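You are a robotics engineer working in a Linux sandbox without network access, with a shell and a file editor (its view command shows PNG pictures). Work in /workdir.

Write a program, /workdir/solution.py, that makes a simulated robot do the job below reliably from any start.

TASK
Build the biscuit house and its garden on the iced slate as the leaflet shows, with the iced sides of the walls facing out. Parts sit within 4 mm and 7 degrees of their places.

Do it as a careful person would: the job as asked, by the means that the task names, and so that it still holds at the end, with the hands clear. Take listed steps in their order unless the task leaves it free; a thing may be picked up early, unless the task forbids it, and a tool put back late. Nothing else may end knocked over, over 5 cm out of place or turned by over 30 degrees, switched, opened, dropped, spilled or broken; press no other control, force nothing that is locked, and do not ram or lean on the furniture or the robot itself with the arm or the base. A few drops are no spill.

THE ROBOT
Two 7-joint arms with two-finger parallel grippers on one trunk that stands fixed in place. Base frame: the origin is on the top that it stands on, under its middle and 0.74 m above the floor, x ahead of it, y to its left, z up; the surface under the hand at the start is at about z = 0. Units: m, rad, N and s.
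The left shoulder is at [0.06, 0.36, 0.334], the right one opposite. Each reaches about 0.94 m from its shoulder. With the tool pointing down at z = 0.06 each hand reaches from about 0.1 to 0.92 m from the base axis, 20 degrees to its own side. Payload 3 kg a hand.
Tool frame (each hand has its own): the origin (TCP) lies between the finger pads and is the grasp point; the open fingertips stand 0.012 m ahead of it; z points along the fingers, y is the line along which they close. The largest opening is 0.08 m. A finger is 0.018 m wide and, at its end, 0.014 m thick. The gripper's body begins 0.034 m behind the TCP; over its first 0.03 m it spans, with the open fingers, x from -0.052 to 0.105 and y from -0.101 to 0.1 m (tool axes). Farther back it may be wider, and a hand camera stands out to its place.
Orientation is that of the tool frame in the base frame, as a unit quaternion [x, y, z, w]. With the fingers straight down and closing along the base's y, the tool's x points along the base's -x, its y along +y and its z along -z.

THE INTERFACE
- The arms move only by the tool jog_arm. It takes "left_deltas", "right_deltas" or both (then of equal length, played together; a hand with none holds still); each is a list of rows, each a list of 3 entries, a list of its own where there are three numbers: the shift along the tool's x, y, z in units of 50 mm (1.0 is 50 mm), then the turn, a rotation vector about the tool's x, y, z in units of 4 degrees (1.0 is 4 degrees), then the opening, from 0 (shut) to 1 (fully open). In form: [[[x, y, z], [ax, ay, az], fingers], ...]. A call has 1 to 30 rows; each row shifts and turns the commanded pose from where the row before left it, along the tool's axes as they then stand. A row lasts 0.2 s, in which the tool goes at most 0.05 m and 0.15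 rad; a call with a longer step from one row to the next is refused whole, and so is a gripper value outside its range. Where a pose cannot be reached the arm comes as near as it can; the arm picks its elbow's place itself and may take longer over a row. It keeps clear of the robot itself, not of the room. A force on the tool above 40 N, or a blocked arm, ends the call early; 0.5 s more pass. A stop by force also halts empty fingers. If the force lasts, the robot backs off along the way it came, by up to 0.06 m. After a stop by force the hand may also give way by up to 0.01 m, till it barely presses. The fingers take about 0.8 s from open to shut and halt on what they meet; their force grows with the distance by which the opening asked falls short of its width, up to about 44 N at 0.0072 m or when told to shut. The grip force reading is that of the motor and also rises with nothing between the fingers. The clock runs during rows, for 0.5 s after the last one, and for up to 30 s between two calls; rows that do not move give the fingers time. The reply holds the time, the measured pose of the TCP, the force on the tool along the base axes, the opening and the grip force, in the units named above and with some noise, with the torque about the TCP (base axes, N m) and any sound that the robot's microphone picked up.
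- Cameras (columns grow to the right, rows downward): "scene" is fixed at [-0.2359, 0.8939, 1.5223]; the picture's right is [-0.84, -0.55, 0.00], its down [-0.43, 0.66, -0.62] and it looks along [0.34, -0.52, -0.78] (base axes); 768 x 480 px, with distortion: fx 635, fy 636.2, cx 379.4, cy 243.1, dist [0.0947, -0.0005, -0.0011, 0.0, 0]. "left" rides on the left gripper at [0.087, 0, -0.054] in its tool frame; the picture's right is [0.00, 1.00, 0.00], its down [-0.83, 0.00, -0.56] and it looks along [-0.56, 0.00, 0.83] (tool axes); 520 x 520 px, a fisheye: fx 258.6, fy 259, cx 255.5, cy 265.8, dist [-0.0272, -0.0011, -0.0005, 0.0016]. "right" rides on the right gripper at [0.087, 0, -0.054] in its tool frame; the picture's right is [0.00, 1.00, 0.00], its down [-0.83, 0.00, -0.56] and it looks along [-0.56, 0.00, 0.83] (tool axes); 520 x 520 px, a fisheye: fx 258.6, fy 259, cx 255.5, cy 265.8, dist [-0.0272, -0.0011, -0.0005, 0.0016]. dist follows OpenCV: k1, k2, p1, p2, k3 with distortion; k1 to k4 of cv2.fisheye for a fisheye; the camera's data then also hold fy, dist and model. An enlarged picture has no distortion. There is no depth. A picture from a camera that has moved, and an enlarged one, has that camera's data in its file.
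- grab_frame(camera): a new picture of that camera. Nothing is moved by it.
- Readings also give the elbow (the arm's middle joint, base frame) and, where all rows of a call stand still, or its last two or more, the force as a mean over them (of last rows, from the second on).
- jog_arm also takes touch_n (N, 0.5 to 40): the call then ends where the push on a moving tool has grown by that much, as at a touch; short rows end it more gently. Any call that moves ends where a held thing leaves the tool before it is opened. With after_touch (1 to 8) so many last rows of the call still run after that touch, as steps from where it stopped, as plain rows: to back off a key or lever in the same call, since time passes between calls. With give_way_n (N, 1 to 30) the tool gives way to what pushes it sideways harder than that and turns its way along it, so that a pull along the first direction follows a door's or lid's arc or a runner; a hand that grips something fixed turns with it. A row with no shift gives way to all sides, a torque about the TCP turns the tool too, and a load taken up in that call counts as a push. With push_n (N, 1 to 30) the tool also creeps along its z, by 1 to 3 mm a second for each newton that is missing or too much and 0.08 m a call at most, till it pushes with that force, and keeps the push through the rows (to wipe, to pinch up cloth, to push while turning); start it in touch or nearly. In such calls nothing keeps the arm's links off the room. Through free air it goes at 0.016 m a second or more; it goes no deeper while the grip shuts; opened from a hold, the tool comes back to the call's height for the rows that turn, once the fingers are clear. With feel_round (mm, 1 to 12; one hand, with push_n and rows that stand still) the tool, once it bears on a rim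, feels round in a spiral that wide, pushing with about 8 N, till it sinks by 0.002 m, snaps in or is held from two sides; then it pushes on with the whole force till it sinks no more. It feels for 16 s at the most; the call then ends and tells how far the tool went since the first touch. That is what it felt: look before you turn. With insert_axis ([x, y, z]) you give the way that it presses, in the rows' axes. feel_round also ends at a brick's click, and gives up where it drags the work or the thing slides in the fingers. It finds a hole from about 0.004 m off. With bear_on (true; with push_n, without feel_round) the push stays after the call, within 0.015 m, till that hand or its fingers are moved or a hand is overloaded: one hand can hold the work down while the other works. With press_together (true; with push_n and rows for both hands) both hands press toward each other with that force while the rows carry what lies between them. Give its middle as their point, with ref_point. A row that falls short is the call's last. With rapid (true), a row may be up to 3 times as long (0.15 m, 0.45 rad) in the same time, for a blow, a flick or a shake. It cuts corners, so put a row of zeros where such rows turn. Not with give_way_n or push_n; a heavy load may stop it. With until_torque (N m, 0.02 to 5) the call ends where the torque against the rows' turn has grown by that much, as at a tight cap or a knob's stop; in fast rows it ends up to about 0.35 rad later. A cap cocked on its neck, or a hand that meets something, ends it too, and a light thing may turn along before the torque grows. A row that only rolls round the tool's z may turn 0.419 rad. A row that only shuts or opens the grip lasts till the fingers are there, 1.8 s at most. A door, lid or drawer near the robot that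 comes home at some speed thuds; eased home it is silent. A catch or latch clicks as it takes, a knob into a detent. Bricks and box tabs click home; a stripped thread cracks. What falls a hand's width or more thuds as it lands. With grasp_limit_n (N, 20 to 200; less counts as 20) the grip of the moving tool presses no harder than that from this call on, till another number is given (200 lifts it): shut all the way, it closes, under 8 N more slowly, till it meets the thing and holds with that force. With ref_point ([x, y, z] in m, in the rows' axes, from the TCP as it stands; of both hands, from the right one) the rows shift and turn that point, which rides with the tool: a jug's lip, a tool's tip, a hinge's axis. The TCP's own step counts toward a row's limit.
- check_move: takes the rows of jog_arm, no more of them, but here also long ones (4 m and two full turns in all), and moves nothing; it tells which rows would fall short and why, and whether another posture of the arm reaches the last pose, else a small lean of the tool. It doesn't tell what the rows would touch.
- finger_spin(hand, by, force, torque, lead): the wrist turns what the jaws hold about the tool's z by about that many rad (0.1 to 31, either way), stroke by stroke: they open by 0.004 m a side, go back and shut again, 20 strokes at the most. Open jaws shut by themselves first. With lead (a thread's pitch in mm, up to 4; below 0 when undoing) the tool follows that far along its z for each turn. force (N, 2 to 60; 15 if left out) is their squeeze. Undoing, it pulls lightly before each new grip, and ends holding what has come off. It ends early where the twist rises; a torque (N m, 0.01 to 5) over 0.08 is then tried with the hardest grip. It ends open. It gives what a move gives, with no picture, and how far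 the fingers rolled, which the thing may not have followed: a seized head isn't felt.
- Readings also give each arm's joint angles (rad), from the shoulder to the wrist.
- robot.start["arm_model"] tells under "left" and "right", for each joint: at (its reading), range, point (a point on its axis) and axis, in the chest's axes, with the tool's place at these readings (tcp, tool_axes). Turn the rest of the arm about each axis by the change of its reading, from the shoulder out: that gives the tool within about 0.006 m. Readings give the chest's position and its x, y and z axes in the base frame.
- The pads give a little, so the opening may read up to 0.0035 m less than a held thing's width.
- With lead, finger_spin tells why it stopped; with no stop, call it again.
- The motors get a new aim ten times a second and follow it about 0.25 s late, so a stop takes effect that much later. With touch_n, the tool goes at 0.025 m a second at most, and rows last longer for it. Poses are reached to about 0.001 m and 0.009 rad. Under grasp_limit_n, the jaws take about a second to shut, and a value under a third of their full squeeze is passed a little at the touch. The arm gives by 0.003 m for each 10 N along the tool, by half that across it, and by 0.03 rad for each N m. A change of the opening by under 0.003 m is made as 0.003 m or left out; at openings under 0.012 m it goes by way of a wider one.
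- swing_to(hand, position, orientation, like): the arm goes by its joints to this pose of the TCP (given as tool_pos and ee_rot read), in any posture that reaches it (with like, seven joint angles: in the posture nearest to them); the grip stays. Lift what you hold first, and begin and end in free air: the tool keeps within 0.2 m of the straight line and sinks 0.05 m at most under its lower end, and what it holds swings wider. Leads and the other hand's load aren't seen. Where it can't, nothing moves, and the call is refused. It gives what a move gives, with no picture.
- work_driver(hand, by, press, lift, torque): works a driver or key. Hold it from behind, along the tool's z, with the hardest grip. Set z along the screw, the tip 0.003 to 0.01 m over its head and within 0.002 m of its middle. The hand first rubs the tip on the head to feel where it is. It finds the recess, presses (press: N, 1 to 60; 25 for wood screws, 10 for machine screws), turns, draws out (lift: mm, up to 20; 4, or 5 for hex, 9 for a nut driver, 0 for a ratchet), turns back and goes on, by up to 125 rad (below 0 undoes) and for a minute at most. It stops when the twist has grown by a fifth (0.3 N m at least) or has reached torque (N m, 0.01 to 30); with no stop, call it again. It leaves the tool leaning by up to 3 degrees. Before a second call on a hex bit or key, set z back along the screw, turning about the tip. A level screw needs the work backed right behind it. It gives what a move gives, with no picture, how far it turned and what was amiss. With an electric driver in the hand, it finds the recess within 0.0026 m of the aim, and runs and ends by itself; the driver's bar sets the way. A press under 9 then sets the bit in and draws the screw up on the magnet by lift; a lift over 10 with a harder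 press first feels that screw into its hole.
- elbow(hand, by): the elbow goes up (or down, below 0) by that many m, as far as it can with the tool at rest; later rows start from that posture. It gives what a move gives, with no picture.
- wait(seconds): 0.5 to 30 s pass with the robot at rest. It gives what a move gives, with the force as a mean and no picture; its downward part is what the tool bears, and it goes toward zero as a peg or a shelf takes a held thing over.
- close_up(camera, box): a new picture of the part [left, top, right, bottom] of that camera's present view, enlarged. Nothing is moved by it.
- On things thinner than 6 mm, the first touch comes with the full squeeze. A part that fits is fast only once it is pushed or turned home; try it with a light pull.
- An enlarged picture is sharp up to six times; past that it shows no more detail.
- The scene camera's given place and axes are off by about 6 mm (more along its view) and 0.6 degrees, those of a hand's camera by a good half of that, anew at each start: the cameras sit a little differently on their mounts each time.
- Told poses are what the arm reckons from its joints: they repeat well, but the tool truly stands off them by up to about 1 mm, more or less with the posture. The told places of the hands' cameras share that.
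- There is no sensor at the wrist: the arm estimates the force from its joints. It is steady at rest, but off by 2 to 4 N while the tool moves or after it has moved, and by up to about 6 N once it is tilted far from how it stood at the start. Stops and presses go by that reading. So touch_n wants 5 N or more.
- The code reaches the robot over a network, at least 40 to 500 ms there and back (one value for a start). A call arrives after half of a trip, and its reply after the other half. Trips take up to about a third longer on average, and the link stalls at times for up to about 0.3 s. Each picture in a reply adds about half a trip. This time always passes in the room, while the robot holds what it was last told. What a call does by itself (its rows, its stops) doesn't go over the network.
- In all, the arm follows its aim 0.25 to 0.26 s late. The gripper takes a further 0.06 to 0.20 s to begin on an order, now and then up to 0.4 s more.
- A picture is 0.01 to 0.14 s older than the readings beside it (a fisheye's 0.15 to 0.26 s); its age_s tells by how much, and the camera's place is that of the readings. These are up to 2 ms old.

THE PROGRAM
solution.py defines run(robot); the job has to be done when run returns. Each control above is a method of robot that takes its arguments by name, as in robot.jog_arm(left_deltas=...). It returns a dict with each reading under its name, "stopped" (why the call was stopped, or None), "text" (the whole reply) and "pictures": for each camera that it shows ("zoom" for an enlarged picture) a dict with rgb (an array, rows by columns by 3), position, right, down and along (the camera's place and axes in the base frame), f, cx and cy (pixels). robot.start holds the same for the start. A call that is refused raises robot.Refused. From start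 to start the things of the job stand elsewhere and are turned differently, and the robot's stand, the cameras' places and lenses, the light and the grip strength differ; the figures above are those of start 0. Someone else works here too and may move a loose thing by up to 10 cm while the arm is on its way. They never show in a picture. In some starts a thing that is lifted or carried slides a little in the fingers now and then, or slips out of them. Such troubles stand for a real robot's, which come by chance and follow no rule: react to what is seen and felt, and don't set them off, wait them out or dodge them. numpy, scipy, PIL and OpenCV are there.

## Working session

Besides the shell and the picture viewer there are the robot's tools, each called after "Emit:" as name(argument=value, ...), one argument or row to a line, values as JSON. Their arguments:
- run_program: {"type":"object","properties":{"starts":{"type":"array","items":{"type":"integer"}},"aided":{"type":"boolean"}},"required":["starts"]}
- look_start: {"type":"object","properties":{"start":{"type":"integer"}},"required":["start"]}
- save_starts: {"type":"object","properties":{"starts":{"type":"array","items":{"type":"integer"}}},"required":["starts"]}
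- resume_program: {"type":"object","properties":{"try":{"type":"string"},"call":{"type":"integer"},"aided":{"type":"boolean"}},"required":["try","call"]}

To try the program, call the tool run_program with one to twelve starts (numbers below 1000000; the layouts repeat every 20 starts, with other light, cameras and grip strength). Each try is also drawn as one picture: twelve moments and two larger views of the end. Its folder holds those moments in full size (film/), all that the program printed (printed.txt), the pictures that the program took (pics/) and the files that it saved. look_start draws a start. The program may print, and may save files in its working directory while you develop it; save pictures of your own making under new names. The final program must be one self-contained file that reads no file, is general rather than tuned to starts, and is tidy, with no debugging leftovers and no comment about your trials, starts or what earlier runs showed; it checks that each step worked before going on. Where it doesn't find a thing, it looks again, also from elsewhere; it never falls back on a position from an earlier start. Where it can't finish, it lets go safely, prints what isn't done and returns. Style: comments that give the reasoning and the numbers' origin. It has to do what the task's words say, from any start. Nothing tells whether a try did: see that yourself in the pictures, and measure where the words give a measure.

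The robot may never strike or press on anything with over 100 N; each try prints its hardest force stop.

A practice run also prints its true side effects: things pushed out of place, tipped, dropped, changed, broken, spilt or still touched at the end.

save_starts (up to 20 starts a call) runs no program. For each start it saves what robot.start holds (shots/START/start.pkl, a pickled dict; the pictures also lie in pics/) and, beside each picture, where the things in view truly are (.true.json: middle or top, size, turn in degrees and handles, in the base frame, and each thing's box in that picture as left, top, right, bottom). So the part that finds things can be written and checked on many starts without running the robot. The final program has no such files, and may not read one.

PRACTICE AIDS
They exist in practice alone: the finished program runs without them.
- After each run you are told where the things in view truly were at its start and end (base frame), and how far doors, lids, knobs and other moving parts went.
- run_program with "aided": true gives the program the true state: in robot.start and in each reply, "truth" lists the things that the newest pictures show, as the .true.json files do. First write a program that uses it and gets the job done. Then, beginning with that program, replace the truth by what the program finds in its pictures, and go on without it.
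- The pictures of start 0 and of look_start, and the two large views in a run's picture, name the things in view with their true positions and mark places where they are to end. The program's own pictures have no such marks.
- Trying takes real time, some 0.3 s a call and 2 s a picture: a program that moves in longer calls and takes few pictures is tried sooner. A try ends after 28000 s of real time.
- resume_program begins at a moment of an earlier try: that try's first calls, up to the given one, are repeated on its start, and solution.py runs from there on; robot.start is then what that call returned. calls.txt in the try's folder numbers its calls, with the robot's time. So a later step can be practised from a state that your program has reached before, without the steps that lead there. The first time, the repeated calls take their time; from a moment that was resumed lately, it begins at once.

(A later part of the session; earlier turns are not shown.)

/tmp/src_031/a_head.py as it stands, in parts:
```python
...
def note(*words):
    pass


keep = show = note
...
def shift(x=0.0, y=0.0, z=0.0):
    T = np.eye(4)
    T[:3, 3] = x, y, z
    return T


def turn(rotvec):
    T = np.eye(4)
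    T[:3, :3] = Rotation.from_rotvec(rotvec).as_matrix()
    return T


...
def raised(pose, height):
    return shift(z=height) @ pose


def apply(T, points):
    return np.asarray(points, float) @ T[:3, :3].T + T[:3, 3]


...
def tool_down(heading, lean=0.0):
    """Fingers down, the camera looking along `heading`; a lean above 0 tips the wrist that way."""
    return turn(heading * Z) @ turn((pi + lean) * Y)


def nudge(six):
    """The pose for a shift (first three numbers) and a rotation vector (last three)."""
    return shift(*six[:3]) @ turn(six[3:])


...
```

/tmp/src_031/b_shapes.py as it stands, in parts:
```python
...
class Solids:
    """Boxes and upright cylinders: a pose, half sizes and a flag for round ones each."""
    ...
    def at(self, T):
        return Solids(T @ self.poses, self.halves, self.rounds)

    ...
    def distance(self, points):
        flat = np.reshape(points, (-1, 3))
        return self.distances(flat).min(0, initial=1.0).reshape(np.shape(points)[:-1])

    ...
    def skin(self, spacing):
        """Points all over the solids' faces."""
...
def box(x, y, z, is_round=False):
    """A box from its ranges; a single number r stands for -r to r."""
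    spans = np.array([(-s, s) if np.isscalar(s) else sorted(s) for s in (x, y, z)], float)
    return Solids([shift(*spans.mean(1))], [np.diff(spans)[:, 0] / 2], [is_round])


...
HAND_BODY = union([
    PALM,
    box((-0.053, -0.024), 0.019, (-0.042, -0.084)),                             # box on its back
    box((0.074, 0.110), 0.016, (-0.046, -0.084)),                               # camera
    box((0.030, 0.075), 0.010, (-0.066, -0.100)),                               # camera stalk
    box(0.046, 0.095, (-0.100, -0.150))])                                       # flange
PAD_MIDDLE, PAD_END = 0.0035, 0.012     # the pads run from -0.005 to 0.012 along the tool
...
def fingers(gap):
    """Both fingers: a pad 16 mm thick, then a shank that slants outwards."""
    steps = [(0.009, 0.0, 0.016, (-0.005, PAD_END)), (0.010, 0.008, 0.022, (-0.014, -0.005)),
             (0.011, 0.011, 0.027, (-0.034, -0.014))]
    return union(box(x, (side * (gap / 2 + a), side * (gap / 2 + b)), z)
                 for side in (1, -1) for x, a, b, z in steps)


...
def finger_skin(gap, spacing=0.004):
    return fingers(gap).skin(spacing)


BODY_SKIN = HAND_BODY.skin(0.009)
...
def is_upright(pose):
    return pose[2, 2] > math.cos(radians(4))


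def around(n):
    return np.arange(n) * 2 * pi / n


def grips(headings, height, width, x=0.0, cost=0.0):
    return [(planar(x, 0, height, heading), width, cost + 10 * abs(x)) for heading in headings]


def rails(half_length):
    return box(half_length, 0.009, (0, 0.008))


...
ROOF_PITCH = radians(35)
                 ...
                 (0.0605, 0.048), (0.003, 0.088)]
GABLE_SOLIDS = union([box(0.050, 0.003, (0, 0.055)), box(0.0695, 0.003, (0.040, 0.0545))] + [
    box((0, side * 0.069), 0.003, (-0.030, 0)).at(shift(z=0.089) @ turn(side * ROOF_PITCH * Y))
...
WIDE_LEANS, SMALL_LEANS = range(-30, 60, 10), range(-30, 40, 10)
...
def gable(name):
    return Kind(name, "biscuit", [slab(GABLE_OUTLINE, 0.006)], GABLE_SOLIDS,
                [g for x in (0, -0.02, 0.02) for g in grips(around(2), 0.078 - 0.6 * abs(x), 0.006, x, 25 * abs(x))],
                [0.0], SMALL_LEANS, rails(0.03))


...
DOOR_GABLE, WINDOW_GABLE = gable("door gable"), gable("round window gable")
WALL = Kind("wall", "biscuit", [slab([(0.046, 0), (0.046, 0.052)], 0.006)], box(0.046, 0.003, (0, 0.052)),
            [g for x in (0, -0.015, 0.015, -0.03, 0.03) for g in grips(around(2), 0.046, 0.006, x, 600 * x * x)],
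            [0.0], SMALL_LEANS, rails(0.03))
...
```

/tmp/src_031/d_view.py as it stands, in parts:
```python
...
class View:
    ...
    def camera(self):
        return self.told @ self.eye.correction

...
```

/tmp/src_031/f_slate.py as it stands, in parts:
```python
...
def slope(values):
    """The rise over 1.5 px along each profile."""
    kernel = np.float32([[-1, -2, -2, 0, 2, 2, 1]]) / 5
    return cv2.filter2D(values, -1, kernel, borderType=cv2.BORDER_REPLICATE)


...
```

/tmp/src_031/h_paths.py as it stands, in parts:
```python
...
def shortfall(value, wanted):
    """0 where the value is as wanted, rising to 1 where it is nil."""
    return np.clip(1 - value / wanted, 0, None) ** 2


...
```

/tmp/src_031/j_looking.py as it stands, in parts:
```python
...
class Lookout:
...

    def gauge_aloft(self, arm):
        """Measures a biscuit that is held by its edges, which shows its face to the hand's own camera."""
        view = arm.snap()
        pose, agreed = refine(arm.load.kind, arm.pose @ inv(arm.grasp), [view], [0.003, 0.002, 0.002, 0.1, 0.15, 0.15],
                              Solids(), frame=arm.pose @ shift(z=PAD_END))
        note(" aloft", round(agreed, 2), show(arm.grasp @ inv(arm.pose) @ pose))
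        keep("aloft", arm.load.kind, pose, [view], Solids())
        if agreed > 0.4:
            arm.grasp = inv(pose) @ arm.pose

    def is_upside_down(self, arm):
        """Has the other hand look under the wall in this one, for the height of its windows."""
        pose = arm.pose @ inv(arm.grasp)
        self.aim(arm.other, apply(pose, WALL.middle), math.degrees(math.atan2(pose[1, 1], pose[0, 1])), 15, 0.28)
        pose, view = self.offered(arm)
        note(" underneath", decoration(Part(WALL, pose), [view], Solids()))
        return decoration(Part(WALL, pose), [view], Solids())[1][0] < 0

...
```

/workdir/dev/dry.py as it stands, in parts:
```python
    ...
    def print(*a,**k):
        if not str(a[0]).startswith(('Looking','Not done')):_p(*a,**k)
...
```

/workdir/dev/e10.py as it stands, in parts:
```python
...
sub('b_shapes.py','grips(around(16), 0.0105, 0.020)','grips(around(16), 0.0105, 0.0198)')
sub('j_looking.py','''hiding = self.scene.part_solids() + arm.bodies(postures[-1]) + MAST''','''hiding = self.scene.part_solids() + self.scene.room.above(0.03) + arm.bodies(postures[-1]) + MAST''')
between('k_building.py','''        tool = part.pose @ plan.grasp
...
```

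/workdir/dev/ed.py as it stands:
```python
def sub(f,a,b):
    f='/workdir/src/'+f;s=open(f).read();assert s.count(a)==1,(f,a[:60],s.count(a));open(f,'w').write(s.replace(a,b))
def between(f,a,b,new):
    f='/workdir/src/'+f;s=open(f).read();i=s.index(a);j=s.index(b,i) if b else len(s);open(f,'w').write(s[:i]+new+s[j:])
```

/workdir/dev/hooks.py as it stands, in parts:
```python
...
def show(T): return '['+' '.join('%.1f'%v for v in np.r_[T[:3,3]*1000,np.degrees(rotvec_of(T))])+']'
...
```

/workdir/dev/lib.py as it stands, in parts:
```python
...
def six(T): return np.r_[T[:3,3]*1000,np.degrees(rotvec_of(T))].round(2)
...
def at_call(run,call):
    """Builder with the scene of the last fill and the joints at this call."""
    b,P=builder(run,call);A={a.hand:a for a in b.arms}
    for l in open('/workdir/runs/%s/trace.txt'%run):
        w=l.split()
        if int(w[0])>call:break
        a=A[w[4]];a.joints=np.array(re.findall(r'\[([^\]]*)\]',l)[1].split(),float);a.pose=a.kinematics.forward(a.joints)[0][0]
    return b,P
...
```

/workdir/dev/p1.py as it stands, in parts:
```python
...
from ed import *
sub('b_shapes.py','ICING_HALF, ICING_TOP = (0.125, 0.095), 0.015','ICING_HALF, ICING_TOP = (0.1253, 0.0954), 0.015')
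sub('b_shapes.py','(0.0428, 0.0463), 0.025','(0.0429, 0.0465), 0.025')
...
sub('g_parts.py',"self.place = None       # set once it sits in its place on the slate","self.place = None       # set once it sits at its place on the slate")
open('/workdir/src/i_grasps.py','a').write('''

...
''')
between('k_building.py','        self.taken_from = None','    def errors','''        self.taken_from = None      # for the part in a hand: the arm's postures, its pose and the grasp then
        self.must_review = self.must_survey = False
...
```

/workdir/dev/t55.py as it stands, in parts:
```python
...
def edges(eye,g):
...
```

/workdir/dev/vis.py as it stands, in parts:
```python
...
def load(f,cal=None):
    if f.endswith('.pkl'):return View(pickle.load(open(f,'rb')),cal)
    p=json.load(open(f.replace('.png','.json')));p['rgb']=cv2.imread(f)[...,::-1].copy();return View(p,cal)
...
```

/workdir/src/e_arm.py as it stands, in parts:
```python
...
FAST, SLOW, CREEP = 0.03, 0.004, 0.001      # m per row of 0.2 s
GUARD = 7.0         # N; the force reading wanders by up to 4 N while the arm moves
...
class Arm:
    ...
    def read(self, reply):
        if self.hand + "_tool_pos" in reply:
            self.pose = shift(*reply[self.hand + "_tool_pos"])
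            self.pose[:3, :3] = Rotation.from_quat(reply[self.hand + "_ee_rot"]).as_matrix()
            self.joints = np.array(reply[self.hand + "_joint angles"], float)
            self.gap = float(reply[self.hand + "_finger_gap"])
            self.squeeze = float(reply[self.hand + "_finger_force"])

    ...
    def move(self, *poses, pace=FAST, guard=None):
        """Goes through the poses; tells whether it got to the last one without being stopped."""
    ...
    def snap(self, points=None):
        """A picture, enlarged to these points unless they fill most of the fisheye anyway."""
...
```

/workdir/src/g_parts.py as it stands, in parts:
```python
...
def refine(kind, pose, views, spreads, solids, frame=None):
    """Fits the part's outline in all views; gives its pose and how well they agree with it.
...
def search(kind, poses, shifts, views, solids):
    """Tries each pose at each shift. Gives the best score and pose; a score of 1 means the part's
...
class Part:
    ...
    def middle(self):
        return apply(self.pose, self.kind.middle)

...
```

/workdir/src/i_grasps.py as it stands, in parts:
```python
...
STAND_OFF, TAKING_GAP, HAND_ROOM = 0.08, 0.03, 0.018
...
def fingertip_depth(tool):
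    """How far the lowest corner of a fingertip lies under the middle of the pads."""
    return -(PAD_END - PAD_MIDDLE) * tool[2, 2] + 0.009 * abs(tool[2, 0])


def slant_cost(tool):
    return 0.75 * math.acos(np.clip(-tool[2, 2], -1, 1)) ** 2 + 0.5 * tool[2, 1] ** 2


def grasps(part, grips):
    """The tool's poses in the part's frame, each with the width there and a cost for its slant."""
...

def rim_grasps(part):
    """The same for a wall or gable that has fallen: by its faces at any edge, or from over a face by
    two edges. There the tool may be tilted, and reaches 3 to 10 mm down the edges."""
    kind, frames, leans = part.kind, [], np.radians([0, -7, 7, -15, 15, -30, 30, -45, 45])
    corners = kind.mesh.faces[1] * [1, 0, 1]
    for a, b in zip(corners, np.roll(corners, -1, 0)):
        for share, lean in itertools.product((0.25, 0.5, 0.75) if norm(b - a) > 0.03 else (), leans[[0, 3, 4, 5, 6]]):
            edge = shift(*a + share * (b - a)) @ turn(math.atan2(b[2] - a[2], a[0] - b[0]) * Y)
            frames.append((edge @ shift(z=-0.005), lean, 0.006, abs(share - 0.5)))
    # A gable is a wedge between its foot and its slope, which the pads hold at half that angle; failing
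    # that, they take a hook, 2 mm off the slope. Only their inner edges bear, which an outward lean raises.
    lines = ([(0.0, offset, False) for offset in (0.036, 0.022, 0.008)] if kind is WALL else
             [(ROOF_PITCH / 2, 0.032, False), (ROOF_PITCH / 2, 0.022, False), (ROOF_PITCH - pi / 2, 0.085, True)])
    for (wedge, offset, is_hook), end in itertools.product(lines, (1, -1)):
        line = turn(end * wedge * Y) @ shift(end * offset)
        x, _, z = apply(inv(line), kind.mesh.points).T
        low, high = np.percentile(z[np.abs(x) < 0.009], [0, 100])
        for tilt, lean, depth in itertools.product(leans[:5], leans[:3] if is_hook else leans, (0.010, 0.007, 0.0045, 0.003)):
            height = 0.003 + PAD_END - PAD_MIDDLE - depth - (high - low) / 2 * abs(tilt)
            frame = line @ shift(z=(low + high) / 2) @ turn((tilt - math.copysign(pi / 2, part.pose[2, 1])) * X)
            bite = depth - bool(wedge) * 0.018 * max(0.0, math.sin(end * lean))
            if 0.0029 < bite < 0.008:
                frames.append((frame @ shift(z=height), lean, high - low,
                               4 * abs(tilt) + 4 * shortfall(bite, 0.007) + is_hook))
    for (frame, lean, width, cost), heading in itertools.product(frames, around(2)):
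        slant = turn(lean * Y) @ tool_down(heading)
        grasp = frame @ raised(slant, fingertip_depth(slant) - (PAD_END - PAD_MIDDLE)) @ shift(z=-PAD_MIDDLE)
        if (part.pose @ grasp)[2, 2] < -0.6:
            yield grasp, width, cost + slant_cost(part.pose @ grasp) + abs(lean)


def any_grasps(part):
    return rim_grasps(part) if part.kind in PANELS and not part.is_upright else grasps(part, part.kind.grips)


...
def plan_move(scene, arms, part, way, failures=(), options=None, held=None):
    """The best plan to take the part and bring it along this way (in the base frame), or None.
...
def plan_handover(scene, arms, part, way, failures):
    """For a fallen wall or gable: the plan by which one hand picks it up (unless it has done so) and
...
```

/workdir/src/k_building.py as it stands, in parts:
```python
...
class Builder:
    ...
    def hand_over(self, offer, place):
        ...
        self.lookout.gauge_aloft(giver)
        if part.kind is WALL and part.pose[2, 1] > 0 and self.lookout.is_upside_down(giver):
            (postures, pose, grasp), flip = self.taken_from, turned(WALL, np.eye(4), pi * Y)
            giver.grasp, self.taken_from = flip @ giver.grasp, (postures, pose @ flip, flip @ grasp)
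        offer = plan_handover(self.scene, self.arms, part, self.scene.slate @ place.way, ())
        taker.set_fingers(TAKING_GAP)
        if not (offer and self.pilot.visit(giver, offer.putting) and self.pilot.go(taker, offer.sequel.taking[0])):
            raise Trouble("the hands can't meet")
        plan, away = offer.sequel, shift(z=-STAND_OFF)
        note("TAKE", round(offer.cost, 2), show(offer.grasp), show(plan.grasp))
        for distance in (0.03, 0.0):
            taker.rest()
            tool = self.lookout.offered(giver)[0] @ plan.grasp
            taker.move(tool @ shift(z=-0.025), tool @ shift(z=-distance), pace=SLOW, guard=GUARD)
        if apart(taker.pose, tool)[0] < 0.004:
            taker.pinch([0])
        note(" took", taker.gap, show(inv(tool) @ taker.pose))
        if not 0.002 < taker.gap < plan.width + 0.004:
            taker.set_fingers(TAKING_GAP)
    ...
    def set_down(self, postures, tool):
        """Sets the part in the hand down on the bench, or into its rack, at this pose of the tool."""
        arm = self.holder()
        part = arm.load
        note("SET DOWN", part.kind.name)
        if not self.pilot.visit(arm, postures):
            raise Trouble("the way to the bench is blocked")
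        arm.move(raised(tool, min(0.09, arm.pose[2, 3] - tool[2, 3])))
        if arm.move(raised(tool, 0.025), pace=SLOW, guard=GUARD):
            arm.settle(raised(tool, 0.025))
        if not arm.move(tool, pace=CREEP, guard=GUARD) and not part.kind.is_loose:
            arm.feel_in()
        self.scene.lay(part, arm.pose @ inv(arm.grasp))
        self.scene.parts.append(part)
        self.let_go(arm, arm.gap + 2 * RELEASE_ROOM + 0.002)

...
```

View /workdir/pics/m.png

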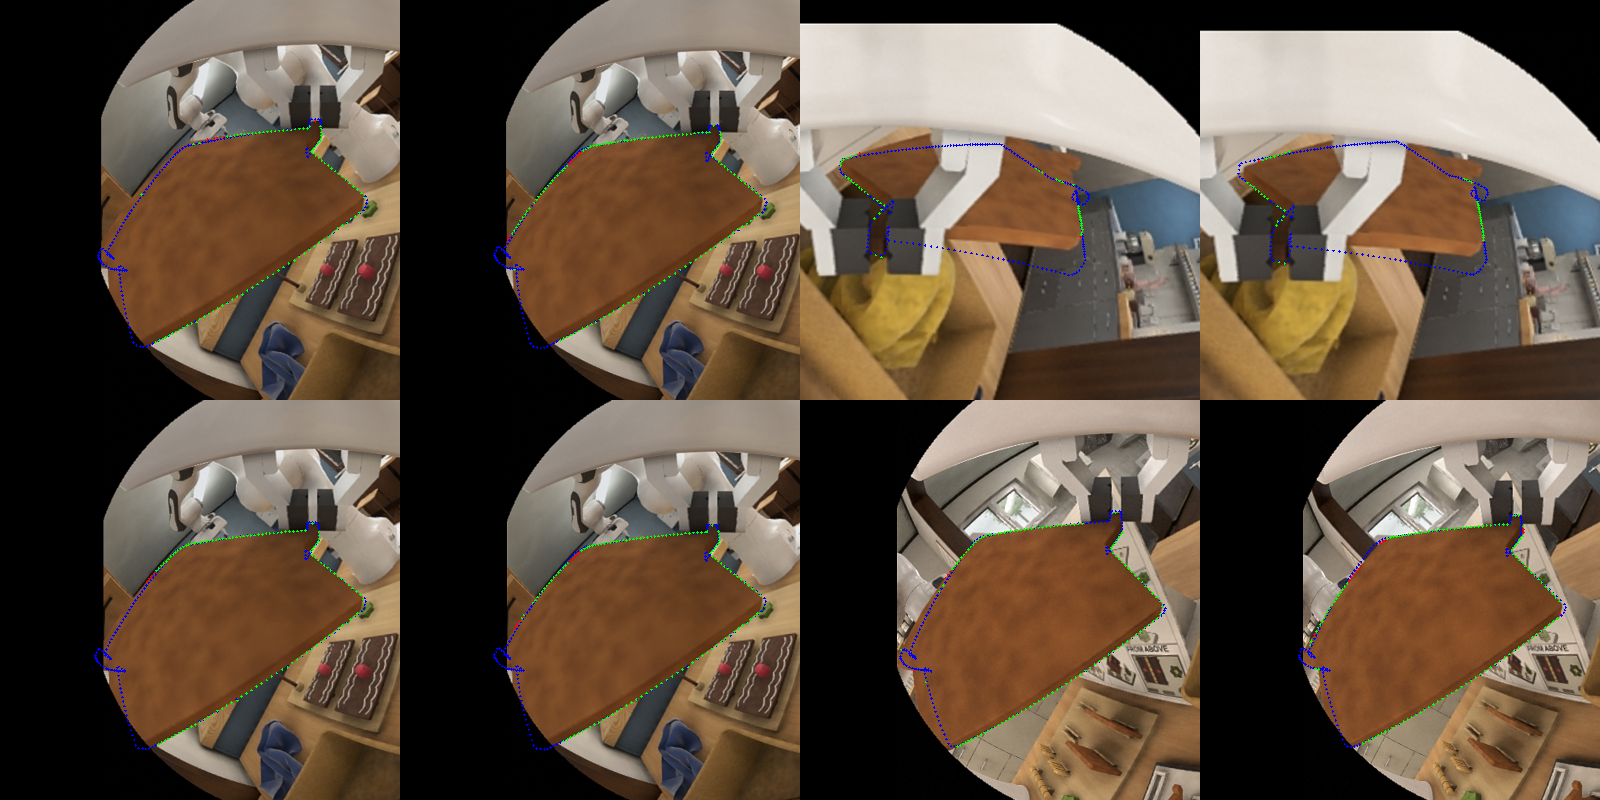

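```bash
cd /workdir; export OMP_NUM_THREADS=1; cat src/h_paths.py; cat > /tmp/b.py <<'E'
exec(open('/workdir/dev/lib.py').read())
b,P=at_call('033_start117',20)
arm=b.arms[0];part=[p for p in b.scene.parts if p.kind is WINDOW_GABLE][0];b.scene.parts.remove(part)
arm.load=part;arm.gap=.0048
for g in ([-71.2,10.4,53.4,66.0,40.8,-39.6],[-67.83,13.89,52.29,79.97,34.93,-44.72],[-68.27,12.72,52.59,83.59,40.54,-41.08]):
    arm.grasp=nudge(np.r_[np.array(g[:3])/1000,np.radians(g[3:])])
    t=time.time();o=plan_handover(b.scene,b.arms,part,b.scene.slate@P[0].way,())
    print(arm.grasp[:3,:3].T.round(2).tolist(),o and (o.cost,six(o.sequel.grasp)),time.time()-t)
    way=b.scene.slate@P[0].way
    for grasp,width,_ in grasps(Part(part.kind,np.eye(4)),part.kind.grips):
        pl=plan_move(b.scene,[arm.other],part,way,held=(grasp,width))
        sk=apply(grasp,np.r_[BODY_SKIN[::3], finger_skin(TAKING_GAP, 0.01)])
        d=(HAND_BODY+fingers(.013)).at(arm.grasp).distance(sk).min()
        if d>.005:print('  ',six(grasp),pl and round(pl.cost,2),round(d,3))
E
python /tmp/b.py
```

```text
# ---------------------------------------------------------------- ways through the room

TRAVEL_HEIGHT = 0.24    # the finished house is 0.12 high, and a gable hangs 0.08 under the TCP
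LOW_TRAVEL_HEIGHT = 0.16    # where the arm can't go straight up that far
OPTICAL_AXIS = radians(56)      # below the horizon, with the fingers straight down
# Postures of either arm that hold its hand about 0.43 high, ever farther out at its side of the bench.
PARKING = np.array([(-0.5, -0.8, 0, 2.6, 0, 1.3, 0), (-1.1, -0.3, 0, 2.1, 0, 1.3, 0), (-1.7, 0.2, 0, 1.5, 0, 1.4, 0)])
ARM_ROOM = 0.03         # between the two arms; the robot itself stops them at about 0.015


def viewpoint(arm, target, heading, pitch, distance):
    """The tool's pose that shows the target from this direction, leaning as little as it can."""
    lean = np.clip(0.0, pitch - OPTICAL_AXIS - radians(22), pitch - OPTICAL_AXIS + radians(8))
    T = tool_down(heading, lean)
    sight = math.cos(pitch) * level(heading) - math.sin(pitch) * Z
    T[:3, 3] = target - distance * sight - T[:3, :3] @ arm.eye.mount[:3, 3]
    return T


def at_travel_height(pose):
    return raised(pose, max(0.0, TRAVEL_HEIGHT - pose[2, 3]))


def shortfall(value, wanted):
    """0 where the value is as wanted, rising to 1 where it is nil."""
    return np.clip(1 - value / wanted, 0, None) ** 2


def posture_chain(arm, poses, solids, other):
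    """The best postures for straight moves through these poses, as (cost, postures), or None.
    `other` are the other arm's bodies.

    During such moves the arm keeps near its present posture, so the first one decides them all.
    """
    kinematics = arm.kinematics
    starts = kinematics.postures(poses[0])
    chain = kinematics.follow(starts[kinematics.slack(starts) > 0.07][::2], poses)
    if not len(chain):
        return None
    flat = chain.reshape(-1, 7)
    tools, spheres = kinematics.forward(flat)
    own = kinematics.self_clearance(tools, spheres) - 0.03      # the robot itself stops at about 0.025
    links = (solids.distance(spheres[:, MOVING_LINKS]) - RADII[MOVING_LINKS]).min(1) - 0.01
    room = clearance(arm, flat, other.near(poses[-1][:3, 3], 0.45), with_load=False) - ARM_ROOM
    cost = (flat ** 2 @ [0.04, 0, 0.12, 0, 0.15, 0, 0] + shortfall(kinematics.slack(flat), 0.35)
            + 2 * shortfall(np.array([own, links, room]), 0.04).sum(0))
    cost[(own < 0) | (links < 0) | (room < 0)] = np.inf
    cost = cost.reshape(chain.shape[:2]).max(1) + 0.02 * norm(chain[:, 0] - arm.joints, axis=1)
    return (cost.min(), chain[cost.argmin()]) if np.isfinite(cost.min()) else None


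def clearance(arm, joints, solids, with_load=True):
    """How far hand, load and links stay from the solids, for each posture."""
    tools, spheres = arm.kinematics.forward(joints)
    skin = np.r_[COARSE_BODY_SKIN, finger_skin(round(arm.gap, 2), 0.05)]
    if arm.load and with_load:
        skin = np.r_[skin, apply(inv(arm.grasp), arm.load.kind.skin[::3])]
    points = skin @ np.swapaxes(tools[:, :3, :3], 1, 2) + tools[:, None, :3, 3]
    return np.minimum(solids.distance(points).min(1),
                      (solids.distance(spheres[:, MOVING_LINKS]) - RADII[MOVING_LINKS]).min(1))


def route(arm, goal, solids):
    """Postures that lead to the goal on straight lines between the joint angles, or None.
    Random trees grow from both ends, mostly by way of the folded arm, until they meet; then the way
    is shortened. The hand stays low and keeps pointing down: high over its shoulder, the robot
    would choose quite another posture than the one asked for."""
    kinematics, chance, ends = arm.kinematics, np.random.default_rng(0), np.array([arm.joints, goal])

    def margins(line):
        tools, spheres = kinematics.forward(line)
        return np.c_[clearance(arm, line, solids), kinematics.self_clearance(tools, spheres),
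                     tools[:, 2, 3], -tools[:, 2, 3], -tools[:, 2, 2]]

    least = np.minimum([0.03, 0.03, TRAVEL_HEIGHT - 0.05, -0.56, 0.5],
                       margins(ends).min(0) - [0.004, 0.004, 0.05, 0.03, 0.3])

    def advance(a, b):
        """The farthest that the arm gets from a towards b, less a margin where it is blocked."""
        line = np.linspace(a, b, int(norm(b - a) / 0.1) + 3)
        blocked = (margins(line) < least).any(1)
        return line[max(0, blocked.argmax() - 2)] if blocked.any() else b

    def grow(tree, aim):
        branch = min(tree, key=lambda way: norm(way[-1] - aim))
        tree.append(branch + [advance(branch[-1], aim)])
        return tree[-1]

    trees = [[arm.joints]], [[goal]]
    for i in range(150):
        aim = ends[0] + chance.uniform(size=7) * (ends[1] - ends[0])
        aim[1:6] += chance.uniform() * (PARKING[0] - aim)[1:6]
        aim += min(0.2 + i / 100, 0.8) * chance.normal(size=7) * [1, 0.5, 0.7, 0.5, 0.5, 0.5, 1]
        first = grow(trees[i % 2], np.clip(aim, kinematics.low + 0.2, kinematics.high - 0.2)) if i else trees[0][0]
        second = grow(trees[1 - i % 2], first[-1])
        if second[-1] is first[-1]:
            way, short = (first + second[-2::-1])[::(-1) ** i], []
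            while len(way) > 1:
                way = way[next((k for k in range(len(way) - 1, 1, -1) if advance(way[0], way[k]) is way[k]), 1):]
                short.append(way[0])
            return short
    return None


def is_direct(arm, start, end):
    """Whether swing_to has no reason to leave this line in joint space: the tool must keep within
    0.2 m of the straight way and sink less than 0.05 m."""
    path = arm.kinematics.forward(np.linspace(start, end, 11))[0][:, :3, 3]
    bow = norm(path - np.linspace(path[0], path[-1], 11), axis=1).max()
    return bow < 0.12 and path[:, 2].min() > min(path[0, 2], path[-1, 2]) - 0.03


def swing_along(arm, end, retries=2):
    """Follows a line in joint space, in halves where it is not direct or the robot refuses it.
    Gives up where the arm lands in another posture, from which the line may not be free."""
    start = arm.joints
    if is_direct(arm, start, end):
        if arm.swing(end):
            return np.abs(arm.joints - end).max() < 0.25
        retries -= 1
    return retries >= 0 and swing_along(arm, (start + end) / 2, retries) and swing_along(arm, end, retries)


class Pilot:
    """Brings the arms from one place to another, clear of the scene and of each other."""

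    def __init__(self, scene):
        self.scene = scene

    def go(self, arm, goal):
        self.rise(arm)
        other = arm.other.bodies()
        for _ in range(3 if clearance(arm, goal, other)[0] > 0.7 * ARM_ROOM else 0):
            # The shoulder's housing may have to turn close by the other hand.
            before, fixed = arm.joints, self.scene.solids() + MAST
            postures = route(arm, goal, fixed + other) or route(arm, goal, fixed + other.grown(-0.012))
            if postures and all(swing_along(arm, end) for end in postures):
                return True
            if np.allclose(arm.joints, before, atol=0.02):
                break
        note("no route", arm.hand)
        return False

    def rise(self, arm):
        """Takes a low hand straight up; to the full height only if its posture allows that."""
        top, height = at_travel_height(arm.pose), arm.pose[2, 3]
        if height < TRAVEL_HEIGHT - 0.04 and len(arm.kinematics.follow(arm.joints[None], [arm.pose, top])):
            arm.move(top)
        elif height < LOW_TRAVEL_HEIGHT - 0.01:
            arm.move(raised(arm.pose, LOW_TRAVEL_HEIGHT - height))

    def make_room(self, arm, postures, wanted):
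        """Parks the other arm as far out as it takes to leave this much room round these postures."""
        other = arm.other
        rooms = [clearance(arm, postures, other.bodies(q)).min(initial=wanted) for q in [other.joints, *PARKING]]
        for room, parking in sorted(zip(rooms[1:], PARKING), key=lambda option: -option[0]):
            if room < rooms[0] + 0.005 or self.go(other, parking):
                return

    def visit(self, arm, postures):
        """Goes to the first posture, with room made for all of them. Where the way there is blocked,
        more room is made, and at last the arm starts anew from its own side."""
        self.rise(arm)
        self.make_room(arm, np.r_[postures, np.linspace(arm.joints, postures[0], 8)[2:]], 0.07)
        if self.go(arm, postures[0]):
            return True
        self.go(arm, PARKING[0])
        self.make_room(arm, np.r_[postures, np.linspace(arm.joints, postures[0], 8)[2:]], 0.15)
        return self.go(arm, postures[0])

    def go_to_one_of(self, arm, choices, keep_clear=None):
        """Goes to the best of these (cost, pose) pairs. The other arm makes room, unless the
        room that it needs is given."""
        solids, options = self.scene.solids() + MAST, []
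        for cost, pose in sorted(choices, key=lambda choice: choice[0]):
            if len(options) > 1 and options[0][0] < cost + 0.1:
                break
            other = keep_clear or arm.other.bodies(PARKING[-1])
            chain = posture_chain(arm, [pose], solids, other)
            if chain and clearance(arm, chain[1], solids + other)[0] > 0.04:
                options = sorted(options + [(cost + chain[0], chain[1])], key=lambda option: option[0])
        return any(self.go(arm, postures[0]) if keep_clear else self.visit(arm, postures)
                   for _, postures in options[:4])
[[0.6, -0.12, -0.79], [0.79, 0.26, 0.55], [0.14, -0.96, 0.25]] (np.float64(2.1673994154867633), array([  21.75,    0.  ,   72.39,   -0.  , -150.  ,   -0.  ])) 1.5582764148712158
   [   1.75    0.     84.39   -0.   -150.     -0.  ] 0.27 0.01
   [   1.75   -0.     84.39 -173.87    0.     46.59] None 0.014
   [   1.2    -0.     83.85 -177.27    0.     31.26] 0.19 0.008
   [  21.2     0.     71.85   -0.   -160.     -0.  ] 0.16 0.012
   [  21.75    0.     72.39   -0.   -150.     -0.  ] 0.36 0.019
   [  21.75   -0.     72.39 -173.87    0.     46.59] None 0.022
   [  21.2    -0.     71.85 -177.27    0.     31.26] 0.59 0.016
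   [  20.61   -0.     70.88 -179.32    0.     15.69] 0.12 0.01
[[0.62, -0.12, -0.78], [0.78, 0.0, 0.62], [-0.07, -0.99, 0.1]] None 1.058685064315796
[[0.61, -0.0, -0.79], [0.79, -0.01, 0.61], [-0.01, -1.0, -0.0]] None 1.0382130146026611
```

```bash
cd /workdir; export OMP_NUM_THREADS=1; cat dev/ed.py; cat dev/cases.py; cat /tmp/e.py; cat dev/p12.py
```

```text
def sub(f,a,b):
    f='/workdir/src/'+f;s=open(f).read();assert s.count(a)==1,(f,a[:60],s.count(a));open(f,'w').write(s.replace(a,b))
def between(f,a,b,new):
    f='/workdir/src/'+f;s=open(f).read();i=s.index(a);j=s.index(b,i) if b else len(s);open(f,'w').write(s[:i]+new+s[j:])
import sys;sys.path.insert(0,'/workdir/dev')
from lib import *
CASES={80:('chocolate stick',),81:('door gable',),84:('wall',),85:('round window gable',),86:('wall',),87:('snowman',),88:('wall',),89:('wall',)}
def case(n,run='030'):
    b,P=builder('%s_start%d'%(run,n),None)
    place=next(p for p in P if not p.part)
    parts=[p for p in b.scene.parts if p.kind is place.kind and not p.place]
    part=min(parts,key=lambda p:p.pose[2,2])
    return b,P,place,part
import sys;sys.path.insert(0,'/workdir/dev')
import lib
from cases import *
lib.note=lambda *w:print('  ',*w,flush=True)
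lib.show=lambda T:str(six(T).round(0))
for n in map(int,sys.argv[1:]):
    b,P,place,part=case(n,'031' if n>100 else '030');t=time.time()
    print(n,place.kind.name,six(part.pose).round(0))
    def grip(plan,p):
        b._p=p;b._plan=plan;return True
    def set_down(post,tool): b.scene.lay(b._p,tool@inv(b._plan.grasp))
    def shove(p):
        plan,step=plan_shove(b.scene,b.arms,p)
        print('   SHOVE',step)
        if plan:p.pose=shift(*step)@p.pose
        return bool(plan)
    done=[]
    b.grip=grip;b.lift=lambda a:0;b.set_down=set_down;b.shove=shove
    b.hand_over=lambda plan,place:plan;b.deliver=lambda plan,place:done.append(1)
    for i in range(6):
        try:b.fill(place)
        except Trouble as e:print('   T',e);break
        print('   t',round(time.time()-t),flush=True)
        if done:break

MAXT[0]=7;CAP[0]=6600
N=int(os.getcwd().split('start')[-1].split('_')[0]);RNG=np.random.default_rng(N)
DROPS={80:[0,7],81:[1,13],82:[2,4],84:[3,6],85:[0,12],86:[2],87:[1,15],88:[3,7],89:[2,5],97:[1,9]}.get(N,[])
_deliver=Builder.deliver
def deliver(self,plan,place):
    i=self.places.index(place)
    if i in DROPS:
        DROPS.remove(i);arm=plan.arm;self.lift(arm)
        d=self.scene.slate[:2,3]-arm.pose[:2,3];d=unit(d)*min(norm(d),RNG.uniform(.04,.25))+RNG.uniform(-.02,.02,2)
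        T=shift(*d)@arm.pose@turn(.12*X*RNG.choice([-1,1]))
        self.pilot.go(arm.other,PARKING[1]);arm.move(T)
        arm.load=None;arm.set_fingers(arm.gap+.03);note('DROP',place.kind.name,show(arm.pose));raise Trouble('released')
    return _deliver(self,plan,place)
Builder.deliver=deliver
```

```bash
cd /workdir; export OMP_NUM_THREADS=1; cat > /tmp/ed1.py <<'E'
import sys;sys.path.insert(0,'/workdir/dev')
from ed import *
sub('b_shapes.py','''                [g for x in (0, -0.02, 0.02) for g in grips(around(2), 0.078 - 0.6 * abs(x), 0.006, x, 25 * abs(x))],''',
'''                [g for x in (0, -0.02, 0.02, -0.035, 0.035)
                 for g in grips(around(2), 0.078 - 0.6 * abs(x), 0.006, x, 1250 * x * x)],''')
between('i_grasps.py','def rim_grasps','def any_grasps','''def rim_grasps(part):
    """The same for a wall or gable that has fallen: by its faces at any edge, or from over a face by
    two edges. There the tool may be tilted, and reaches 3 to 7 mm down the edges."""
    kind, frames, leans = part.kind, [], np.radians([0, -7, 7, -15, 15, -30, 30, -45, 45])
    corners = kind.mesh.faces[1] * [1, 0, 1]
    for a, b in zip(corners, np.roll(corners, -1, 0)):
        for share, lean in itertools.product((0.25, 0.5, 0.75) if norm(b - a) > 0.03 else (), leans[[0, 3, 4, 5, 6]]):
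            edge = shift(*a + share * (b - a)) @ turn(math.atan2(b[2] - a[2], a[0] - b[0]) * Y)
            frames.append((edge @ shift(z=-0.005), lean, 0.006, abs(share - 0.5), False))
    # Between its foot and its slope a gable is a wedge that the pads would squeeze out. So they take
    # one of its hooks, 2 mm off the slope. Only their inner edges bear there, which an outward lean raises.
    is_hook = kind is not WALL
    lines = [(ROOF_PITCH - pi / 2, 0.085)] if is_hook else [(0.0, offset) for offset in (0.036, 0.022, 0.008)]
    for (angle, offset), end in itertools.product(lines, (1, -1)):
        line = turn(end * angle * Y) @ shift(end * offset)
        x, _, z = apply(inv(line), kind.mesh.points).T
        low, high = np.percentile(z[np.abs(x) < 0.009], [0, 100])
        for tilt, lean, depth in itertools.product(leans[:5], leans[:3] if is_hook else leans, (0.007, 0.0045, 0.003)):
            height = 0.003 + PAD_END - PAD_MIDDLE - depth - (high - low) / 2 * abs(tilt)
            frame = line @ shift(z=(low + high) / 2) @ turn((tilt - math.copysign(pi / 2, part.pose[2, 1])) * X)
            bite = depth - is_hook * 0.018 * max(0.0, math.sin(end * lean))
            if bite > 0.0029:
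                frames.append((frame @ shift(z=height), lean, high - low, 4 * abs(tilt) + 4 * shortfall(bite, 0.007), is_hook))
    for (frame, lean, width, cost, sags), heading in itertools.product(frames, around(2)):
        slant = turn(lean * Y) @ tool_down(heading)
        grasp = frame @ raised(slant, fingertip_depth(slant) - (PAD_END - PAD_MIDDLE)) @ shift(z=-PAD_MIDDLE)
        # A gable sags on its hook, so it has to be on the camera's side of the fingers, to be measured again.
        if (part.pose @ grasp)[2, 2] < -0.6 and not (sags and apply(inv(grasp), kind.middle)[0] < 0):
            yield grasp, width, cost + slant_cost(part.pose @ grasp) + abs(lean)


''')
between('j_looking.py','    def gauge_aloft','    def is_upside_down','''    def gauge_aloft(self, arm):
        """Measures a biscuit that is held by its edges, which shows its face to the hand's own camera.
        It may have swivelled between the pads."""
        kind, view, tips = arm.load.kind, arm.snap(), arm.pose @ shift(z=PAD_END - 0.003)
        poses = [tips @ turn(radians(a) * Y) @ inv(tips) @ arm.pose @ inv(arm.grasp) for a in range(-32, 33, 4)]
        pose, agreed = refine(kind, search(kind, poses, np.zeros((1, 3)), [view], Solids())[1], [view],
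                              [0.003, 0.002, 0.002, 0.1, 0.15, 0.15], Solids(), frame=tips)
        note(" aloft", round(agreed, 2), show(arm.grasp @ inv(arm.pose) @ pose))
        keep("aloft", kind, pose, [view], Solids())
        if agreed > 0.4:
            arm.grasp = inv(pose) @ arm.pose

''')
sub('k_building.py','''        plan, away = offer.sequel, shift(z=-STAND_OFF)
''','''        plan, away = offer.sequel, shift(z=-STAND_OFF)
        self.lookout.gauge_aloft(giver)
''')
sub('k_building.py','''        if not arm.move(tool, pace=CREEP, guard=GUARD) and not part.kind.is_loose:
''','''        if not arm.move(tool, pace=CREEP, guard=GUARD) and not part.kind.is_loose and is_upright(tool @ inv(arm.grasp)):
''')
E
python /tmp/ed1.py; python /tmp/b.py | grep '^\[\['; timeout 500 python /tmp/e.py 117 81 85
```

```text
[[0.6, -0.12, -0.79], [0.79, 0.26, 0.55], [0.14, -0.96, 0.25]] (np.float64(1.26533178404765), array([  36.75,    0.  ,   63.39,   -0.  , -150.  ,   -0.  ])) 2.144465208053589
[[0.62, -0.12, -0.78], [0.78, 0.0, 0.62], [-0.07, -0.99, 0.1]] None 1.5437510013580322
[[0.61, -0.0, -0.79], [0.79, -0.01, 0.61], [-0.01, -1.0, -0.0]] None 1.5667915344238281
117 round window gable [ 340. -118.   21.  101.   11.    9.]
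   PLAN round window gable left 3.18 [-71.  10.  53.  66.  41. -40.]
   t 6
81 door gable [334. 191.  12. -38.  39. -85.]
   PLAN door gable left 4.45 [ 70.  -9.  55. -60.  93.  99.]
   t 12
85 round window gable [410. 284.  15. -52.  77. -86.]
   t 5
   SHOVE [0.0212 0.0212 0.    ]
   t 19
   SHOVE [0.   0.03 0.  ]
   t 31
   PLAN round window gable left 3.61 [-71.  -8.  54. -72.  53.  32.]
   t 37
```

```bash
cd /workdir; export OMP_NUM_THREADS=1; sed -i 's/if d>.005/if d>-.003/' /tmp/b.py; python /tmp/b.py | awk '/^\[\[/{n++} n==2'
```

```text
[[0.62, -0.12, -0.78], [0.78, 0.0, 0.62], [-0.07, -0.99, 0.1]] None 1.4768764972686768
   [  21.75    0.     72.39   -0.   -150.     -0.  ] 0.36 0.003
   [  21.75   -0.     72.39 -173.87    0.     46.59] None 0.003
   [  36.2     0.     62.85   -0.   -160.     -0.  ] 0.17 0.003
   [  36.75    0.     63.39   -0.   -150.     -0.  ] 0.53 0.01
   [  36.75   -0.     63.39 -173.87    0.     46.59] None 0.01
   [  36.2    -0.     62.85 -177.27    0.     31.26] None 0.003
```

```bash
cd /workdir; export OMP_NUM_THREADS=1; python - <<'E'
import sys;sys.path.insert(0,'/workdir/dev')
from ed import *
sub('b_shapes.py','(0, -0.02, 0.02, -0.035, 0.035)','(0, -0.02, 0.02, -0.04, 0.04)')
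sub('b_shapes.py','''1250 * x * x)],
                [0.0], SMALL_LEANS, rails(0.03))''','''1250 * x * x)],
                [0.0], range(-50, 60, 10), rails(0.03))''')
E
sed -i 's/if d>-.003/if d>.01/' /tmp/b.py; python /tmp/b.py | awk '/^\[\[/{n++} n>=2'
```

```text
[[0.62, -0.12, -0.78], [0.78, 0.0, 0.62], [-0.07, -0.99, 0.1]] None 2.1741206645965576
   [  41.75    0.     60.39   -0.   -150.     -0.  ] 0.54 0.012
   [  42.25    0.     60.48   -0.   -140.     -0.  ] None 0.018
   [  42.68    0.     60.11   -0.   -130.     -0.  ] None 0.023
   [  42.68   -0.     60.11 -163.14    0.     76.07] None 0.023
   [  42.25   -0.     60.48 -169.14    0.     61.56] None 0.018
   [  41.75   -0.     60.39 -173.87    0.     46.59] None 0.012
[[0.61, -0.0, -0.79], [0.79, -0.01, 0.61], [-0.01, -1.0, -0.0]] None 2.1312501430511475
   [  41.75    0.     60.39   -0.   -150.     -0.  ] 0.54 0.011
   [  42.25    0.     60.48   -0.   -140.     -0.  ] None 0.018
   [  42.68    0.     60.11   -0.   -130.     -0.  ] None 0.023
   [  42.68   -0.     60.11 -163.14    0.     76.07] None 0.023
   [  42.25   -0.     60.48 -169.14    0.     61.56] None 0.018
   [  41.75   -0.     60.39 -173.87    0.     46.59] None 0.011
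```

```bash
cd /workdir; export OMP_NUM_THREADS=1; cat > /tmp/ed2.py <<'E'
import sys;sys.path.insert(0,'/workdir/dev')
from ed import *
sub('b_shapes.py','(0, -0.02, 0.02, -0.04, 0.04)','(0, -0.02, 0.02, -0.035, 0.035)')
sub('b_shapes.py','range(-50, 60, 10), rails(0.03))','SMALL_LEANS, rails(0.03))')
sub('b_shapes.py','''GABLE_SOLIDS = union''','''HOOK_ROOT, HOOK_WIDTH = (0.0625, 0.0466), 0.0053       # where a gable's hook leaves its slope
GABLE_SOLIDS = union''')
between('i_grasps.py','def rim_grasps','def any_grasps','''def face_holds(kind):
    """A biscuit is taken by its faces, 13 mm in from any long edge. Each hold is a frame at the lowest
    corner of the fingertips, with z out of the biscuit, then the tool's lean, the width and a cost."""
    corners = kind.mesh.faces[1] * [1, 0, 1]
    for a, b in zip(corners, np.roll(corners, -1, 0)):
        for share, lean in itertools.product((0.25, 0.5, 0.75) if norm(b - a) > 0.03 else (), range(-30, 45, 15)):
            edge = shift(*a + share * (b - a)) @ turn(math.atan2(b[2] - a[2], a[0] - b[0]) * Y)
            yield edge @ shift(z=-0.0135), lean, 0.006, abs(share - 0.5)


def edge_holds(face):
    """A wall is taken from over this face, 3 to 7 mm down its long edges; the tool may be tilted."""
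    half = WALL.middle[2]
    for x, tilt, lean, depth in itertools.product(np.linspace(-0.036, 0.036, 6), np.radians([0, -7, 7, -15, 15]),
                                                  (0, -7, 7, -15, 15, -30, 30, -45, 45), (0.007, 0.0045, 0.003)):
        yield (shift(x, 0, half) @ face @ turn(tilt * X) @ shift(z=0.003 - depth - half * abs(tilt)), lean, 2 * half,
               4 * abs(tilt) + 4 * shortfall(depth, 0.007))


def hook_holds(face):
    """Between its foot and its slope a gable is a wedge, which the pads would squeeze out. So they take
    one of its hooks, with their sides 2 mm off the slope; the tool may lean over the gable."""
    for end, lean, depth in itertools.product((1, -1), (0, 10, 20, 30), (0.007, 0.0045)):
        hook = shift(end * HOOK_ROOT[0], 0, HOOK_ROOT[1]) @ turn(end * (ROOF_PITCH - pi / 2) * Y) @ face
        out = 0.002 + depth * math.tan(radians(lean)) + (turn(radians(lean) * Y) @ shift(0.009, 0, PAD_MIDDLE - PAD_END))[0, 3]
        yield hook @ shift(end * out, 0, 0.003 - depth), -end * lean, HOOK_WIDTH, 4 * shortfall(depth, 0.007)


def rim_grasps(part):
    """The grasps for a wall or gable that has fallen."""
    face = turn(-math.copysign(pi / 2, part.pose[2, 1]) * X)
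    options = [*face_holds(part.kind), *(edge_holds if part.kind is WALL else hook_holds)(face)]
    for (frame, lean, width, cost), heading in itertools.product(options, around(2)):
        slant = turn(radians(lean) * Y) @ tool_down(heading)
        grasp = frame @ raised(slant, fingertip_depth(slant)) @ shift(z=-PAD_MIDDLE)
        if (part.pose @ grasp)[2, 2] < -0.6:
            yield grasp, width, cost + slant_cost(part.pose @ grasp) + radians(abs(lean))


''')
between('j_looking.py','    def gauge_aloft','    def is_upside_down','''    def gauge_aloft(self, arm):
        """Measures a biscuit that is held by its edges, which shows its face to the hand's own camera.
        It may have swivelled between the pads."""
        kind, view, tips = arm.load.kind, arm.snap(), arm.pose @ shift(z=PAD_END - 0.003)
        poses = [tips @ turn(radians(a) * Y) @ inv(tips) @ arm.pose @ inv(arm.grasp) for a in range(-32, 33, 4)]
        pose, agreed = refine(kind, search(kind, poses, np.zeros((1, 3)), [view], Solids())[1], [view],
                              [0.003, 0.002, 0.002, 0.1, 0.15, 0.15], Solids(), frame=tips)
        note(" aloft", round(agreed, 2), show(inv(tips) @ pose @ arm.grasp @ inv(arm.pose) @ tips))
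        keep("aloft", kind, pose, [view], Solids())
        if agreed > 0.4:
            arm.grasp = inv(pose) @ arm.pose

''')
E
python /tmp/ed2.py; cat > /tmp/c.py <<'E'
exec(open('/workdir/dev/lib.py').read())
for s in (1,-1):
  p=Part(DOOR_GABLE,shift(z=.003)@turn(s*pi/2*X))
  for g,w,c in rim_grasps(p):
    pad=apply(g,box(.009,.003,(-.005,PAD_END)).skin(.0005))
    inn=pad[np.abs(pad[:,1])<.003]; r=np.abs(inn[:,0])*math.sin(ROOF_PITCH)+inn[:,2]*math.cos(ROOF_PITCH)-.0740
    t=np.abs(inn[:,0])*math.cos(ROOF_PITCH)-inn[:,2]*math.sin(ROOF_PITCH)
    best=max((HAND_BODY+fingers(.013)).at(g).distance(apply(G,np.r_[BODY_SKIN[::3], finger_skin(TAKING_GAP, 0.01)])).min() for G,_,_ in grasps(Part(DOOR_GABLE,np.eye(4)),DOOR_GABLE.grips))
    if s==1 and g[0,3]>0 or c<.01: print(six(g).round(0),round(c,2),'r',(1000*r.min()).round(1),'t',(1000*t.mean()).round(1),'low',(1000*apply(p.pose,pad)[:,2].min()).round(1),'room',round(best,3),'body',apply(p.pose@g,BODY_SKIN)[:,2].min().round(3))
E
python /tmp/c.py
```

```text
[ 69.   8.  56.  49.  94. -94.] 0.0 r 2.0 t 24.5 low -1.0 room 0.012 body 0.045
[ 69.   8.  56.  82. -43.  43.] 0.0 r 2.0 t 24.5 low -1.0 room 0.012 body 0.045
[ 69.  10.  56.  49.  94. -94.] 0.51 r 2.0 t 24.5 low 1.5 room 0.012 body 0.048
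[ 69.  10.  56.  82. -43.  43.] 0.51 r 2.0 t 24.5 low 1.5 room 0.012 body 0.048
[ 68.   9.  55.  40.  87. -96.] 0.2 r 2.1 t 24.5 low -1.0 room 0.006 body 0.039
[ 68.   9.  55.  78. -35.  49.] 0.2 r 2.1 t 24.5 low -1.0 room 0.006 body 0.042
[ 68.  12.  54.  40.  87. -96.] 0.71 r 2.1 t 24.5 low 1.5 room 0.006 body 0.041
[ 68.  12.  54.  78. -35.  49.] 0.71 r 2.1 t 24.5 low 1.5 room 0.006 body 0.044
[ 68.  10.  54.  30.  80. -96.] 0.44 r 2.1 t 24.5 low -1.0 room 0.005 body 0.019
[ 68.  10.  54.  72. -27.  55.] 0.44 r 2.1 t 24.5 low -1.0 room 0.005 body 0.035
[ 67.  13.  53.  30.  80. -96.] 0.95 r 2.2 t 24.5 low 1.5 room 0.007 body 0.021
[ 67.  13.  53.  72. -27.  55.] 0.95 r 2.2 t 24.5 low 1.5 room 0.007 body 0.037
[ 67.  11.  53.  21.  73. -97.] 0.73 r 2.2 t 24.5 low -1.0 room 0.005 body -0.001
[ 67.  11.  53.  67. -20.  61.] 0.73 r 2.2 t 24.5 low -1.0 room 0.005 body 0.024
[ 66.  13.  52.  21.  73. -97.] 1.24 r 2.2 t 24.5 low 1.5 room 0.007 body 0.001
[ 66.  13.  52.  67. -20.  61.] 1.24 r 2.2 t 24.5 low 1.5 room 0.007 body 0.026
[-69.   8.  56.  49. -94.  94.] 0.0 r 2.0 t 24.5 low -1.0 room 0.01 body 0.045
[-69.   8.  56.  82.  43. -43.] 0.0 r 2.0 t 24.5 low -1.0 room 0.01 body 0.045
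[ 69.  -8.  56. -49.  94.  94.] 0.0 r 2.0 t 24.5 low -1.0 room 0.01 body 0.045
[ 69.  -8.  56. -82. -43. -43.] 0.0 r 2.0 t 24.5 low -1.0 room 0.01 body 0.045
[-69.  -8.  56. -49. -94. -94.] 0.0 r 2.0 t 24.5 low -1.0 room 0.012 body 0.045
[-69.  -8.  56. -82.  43.  43.] 0.0 r 2.0 t 24.5 low -1.0 room 0.012 body 0.045
```

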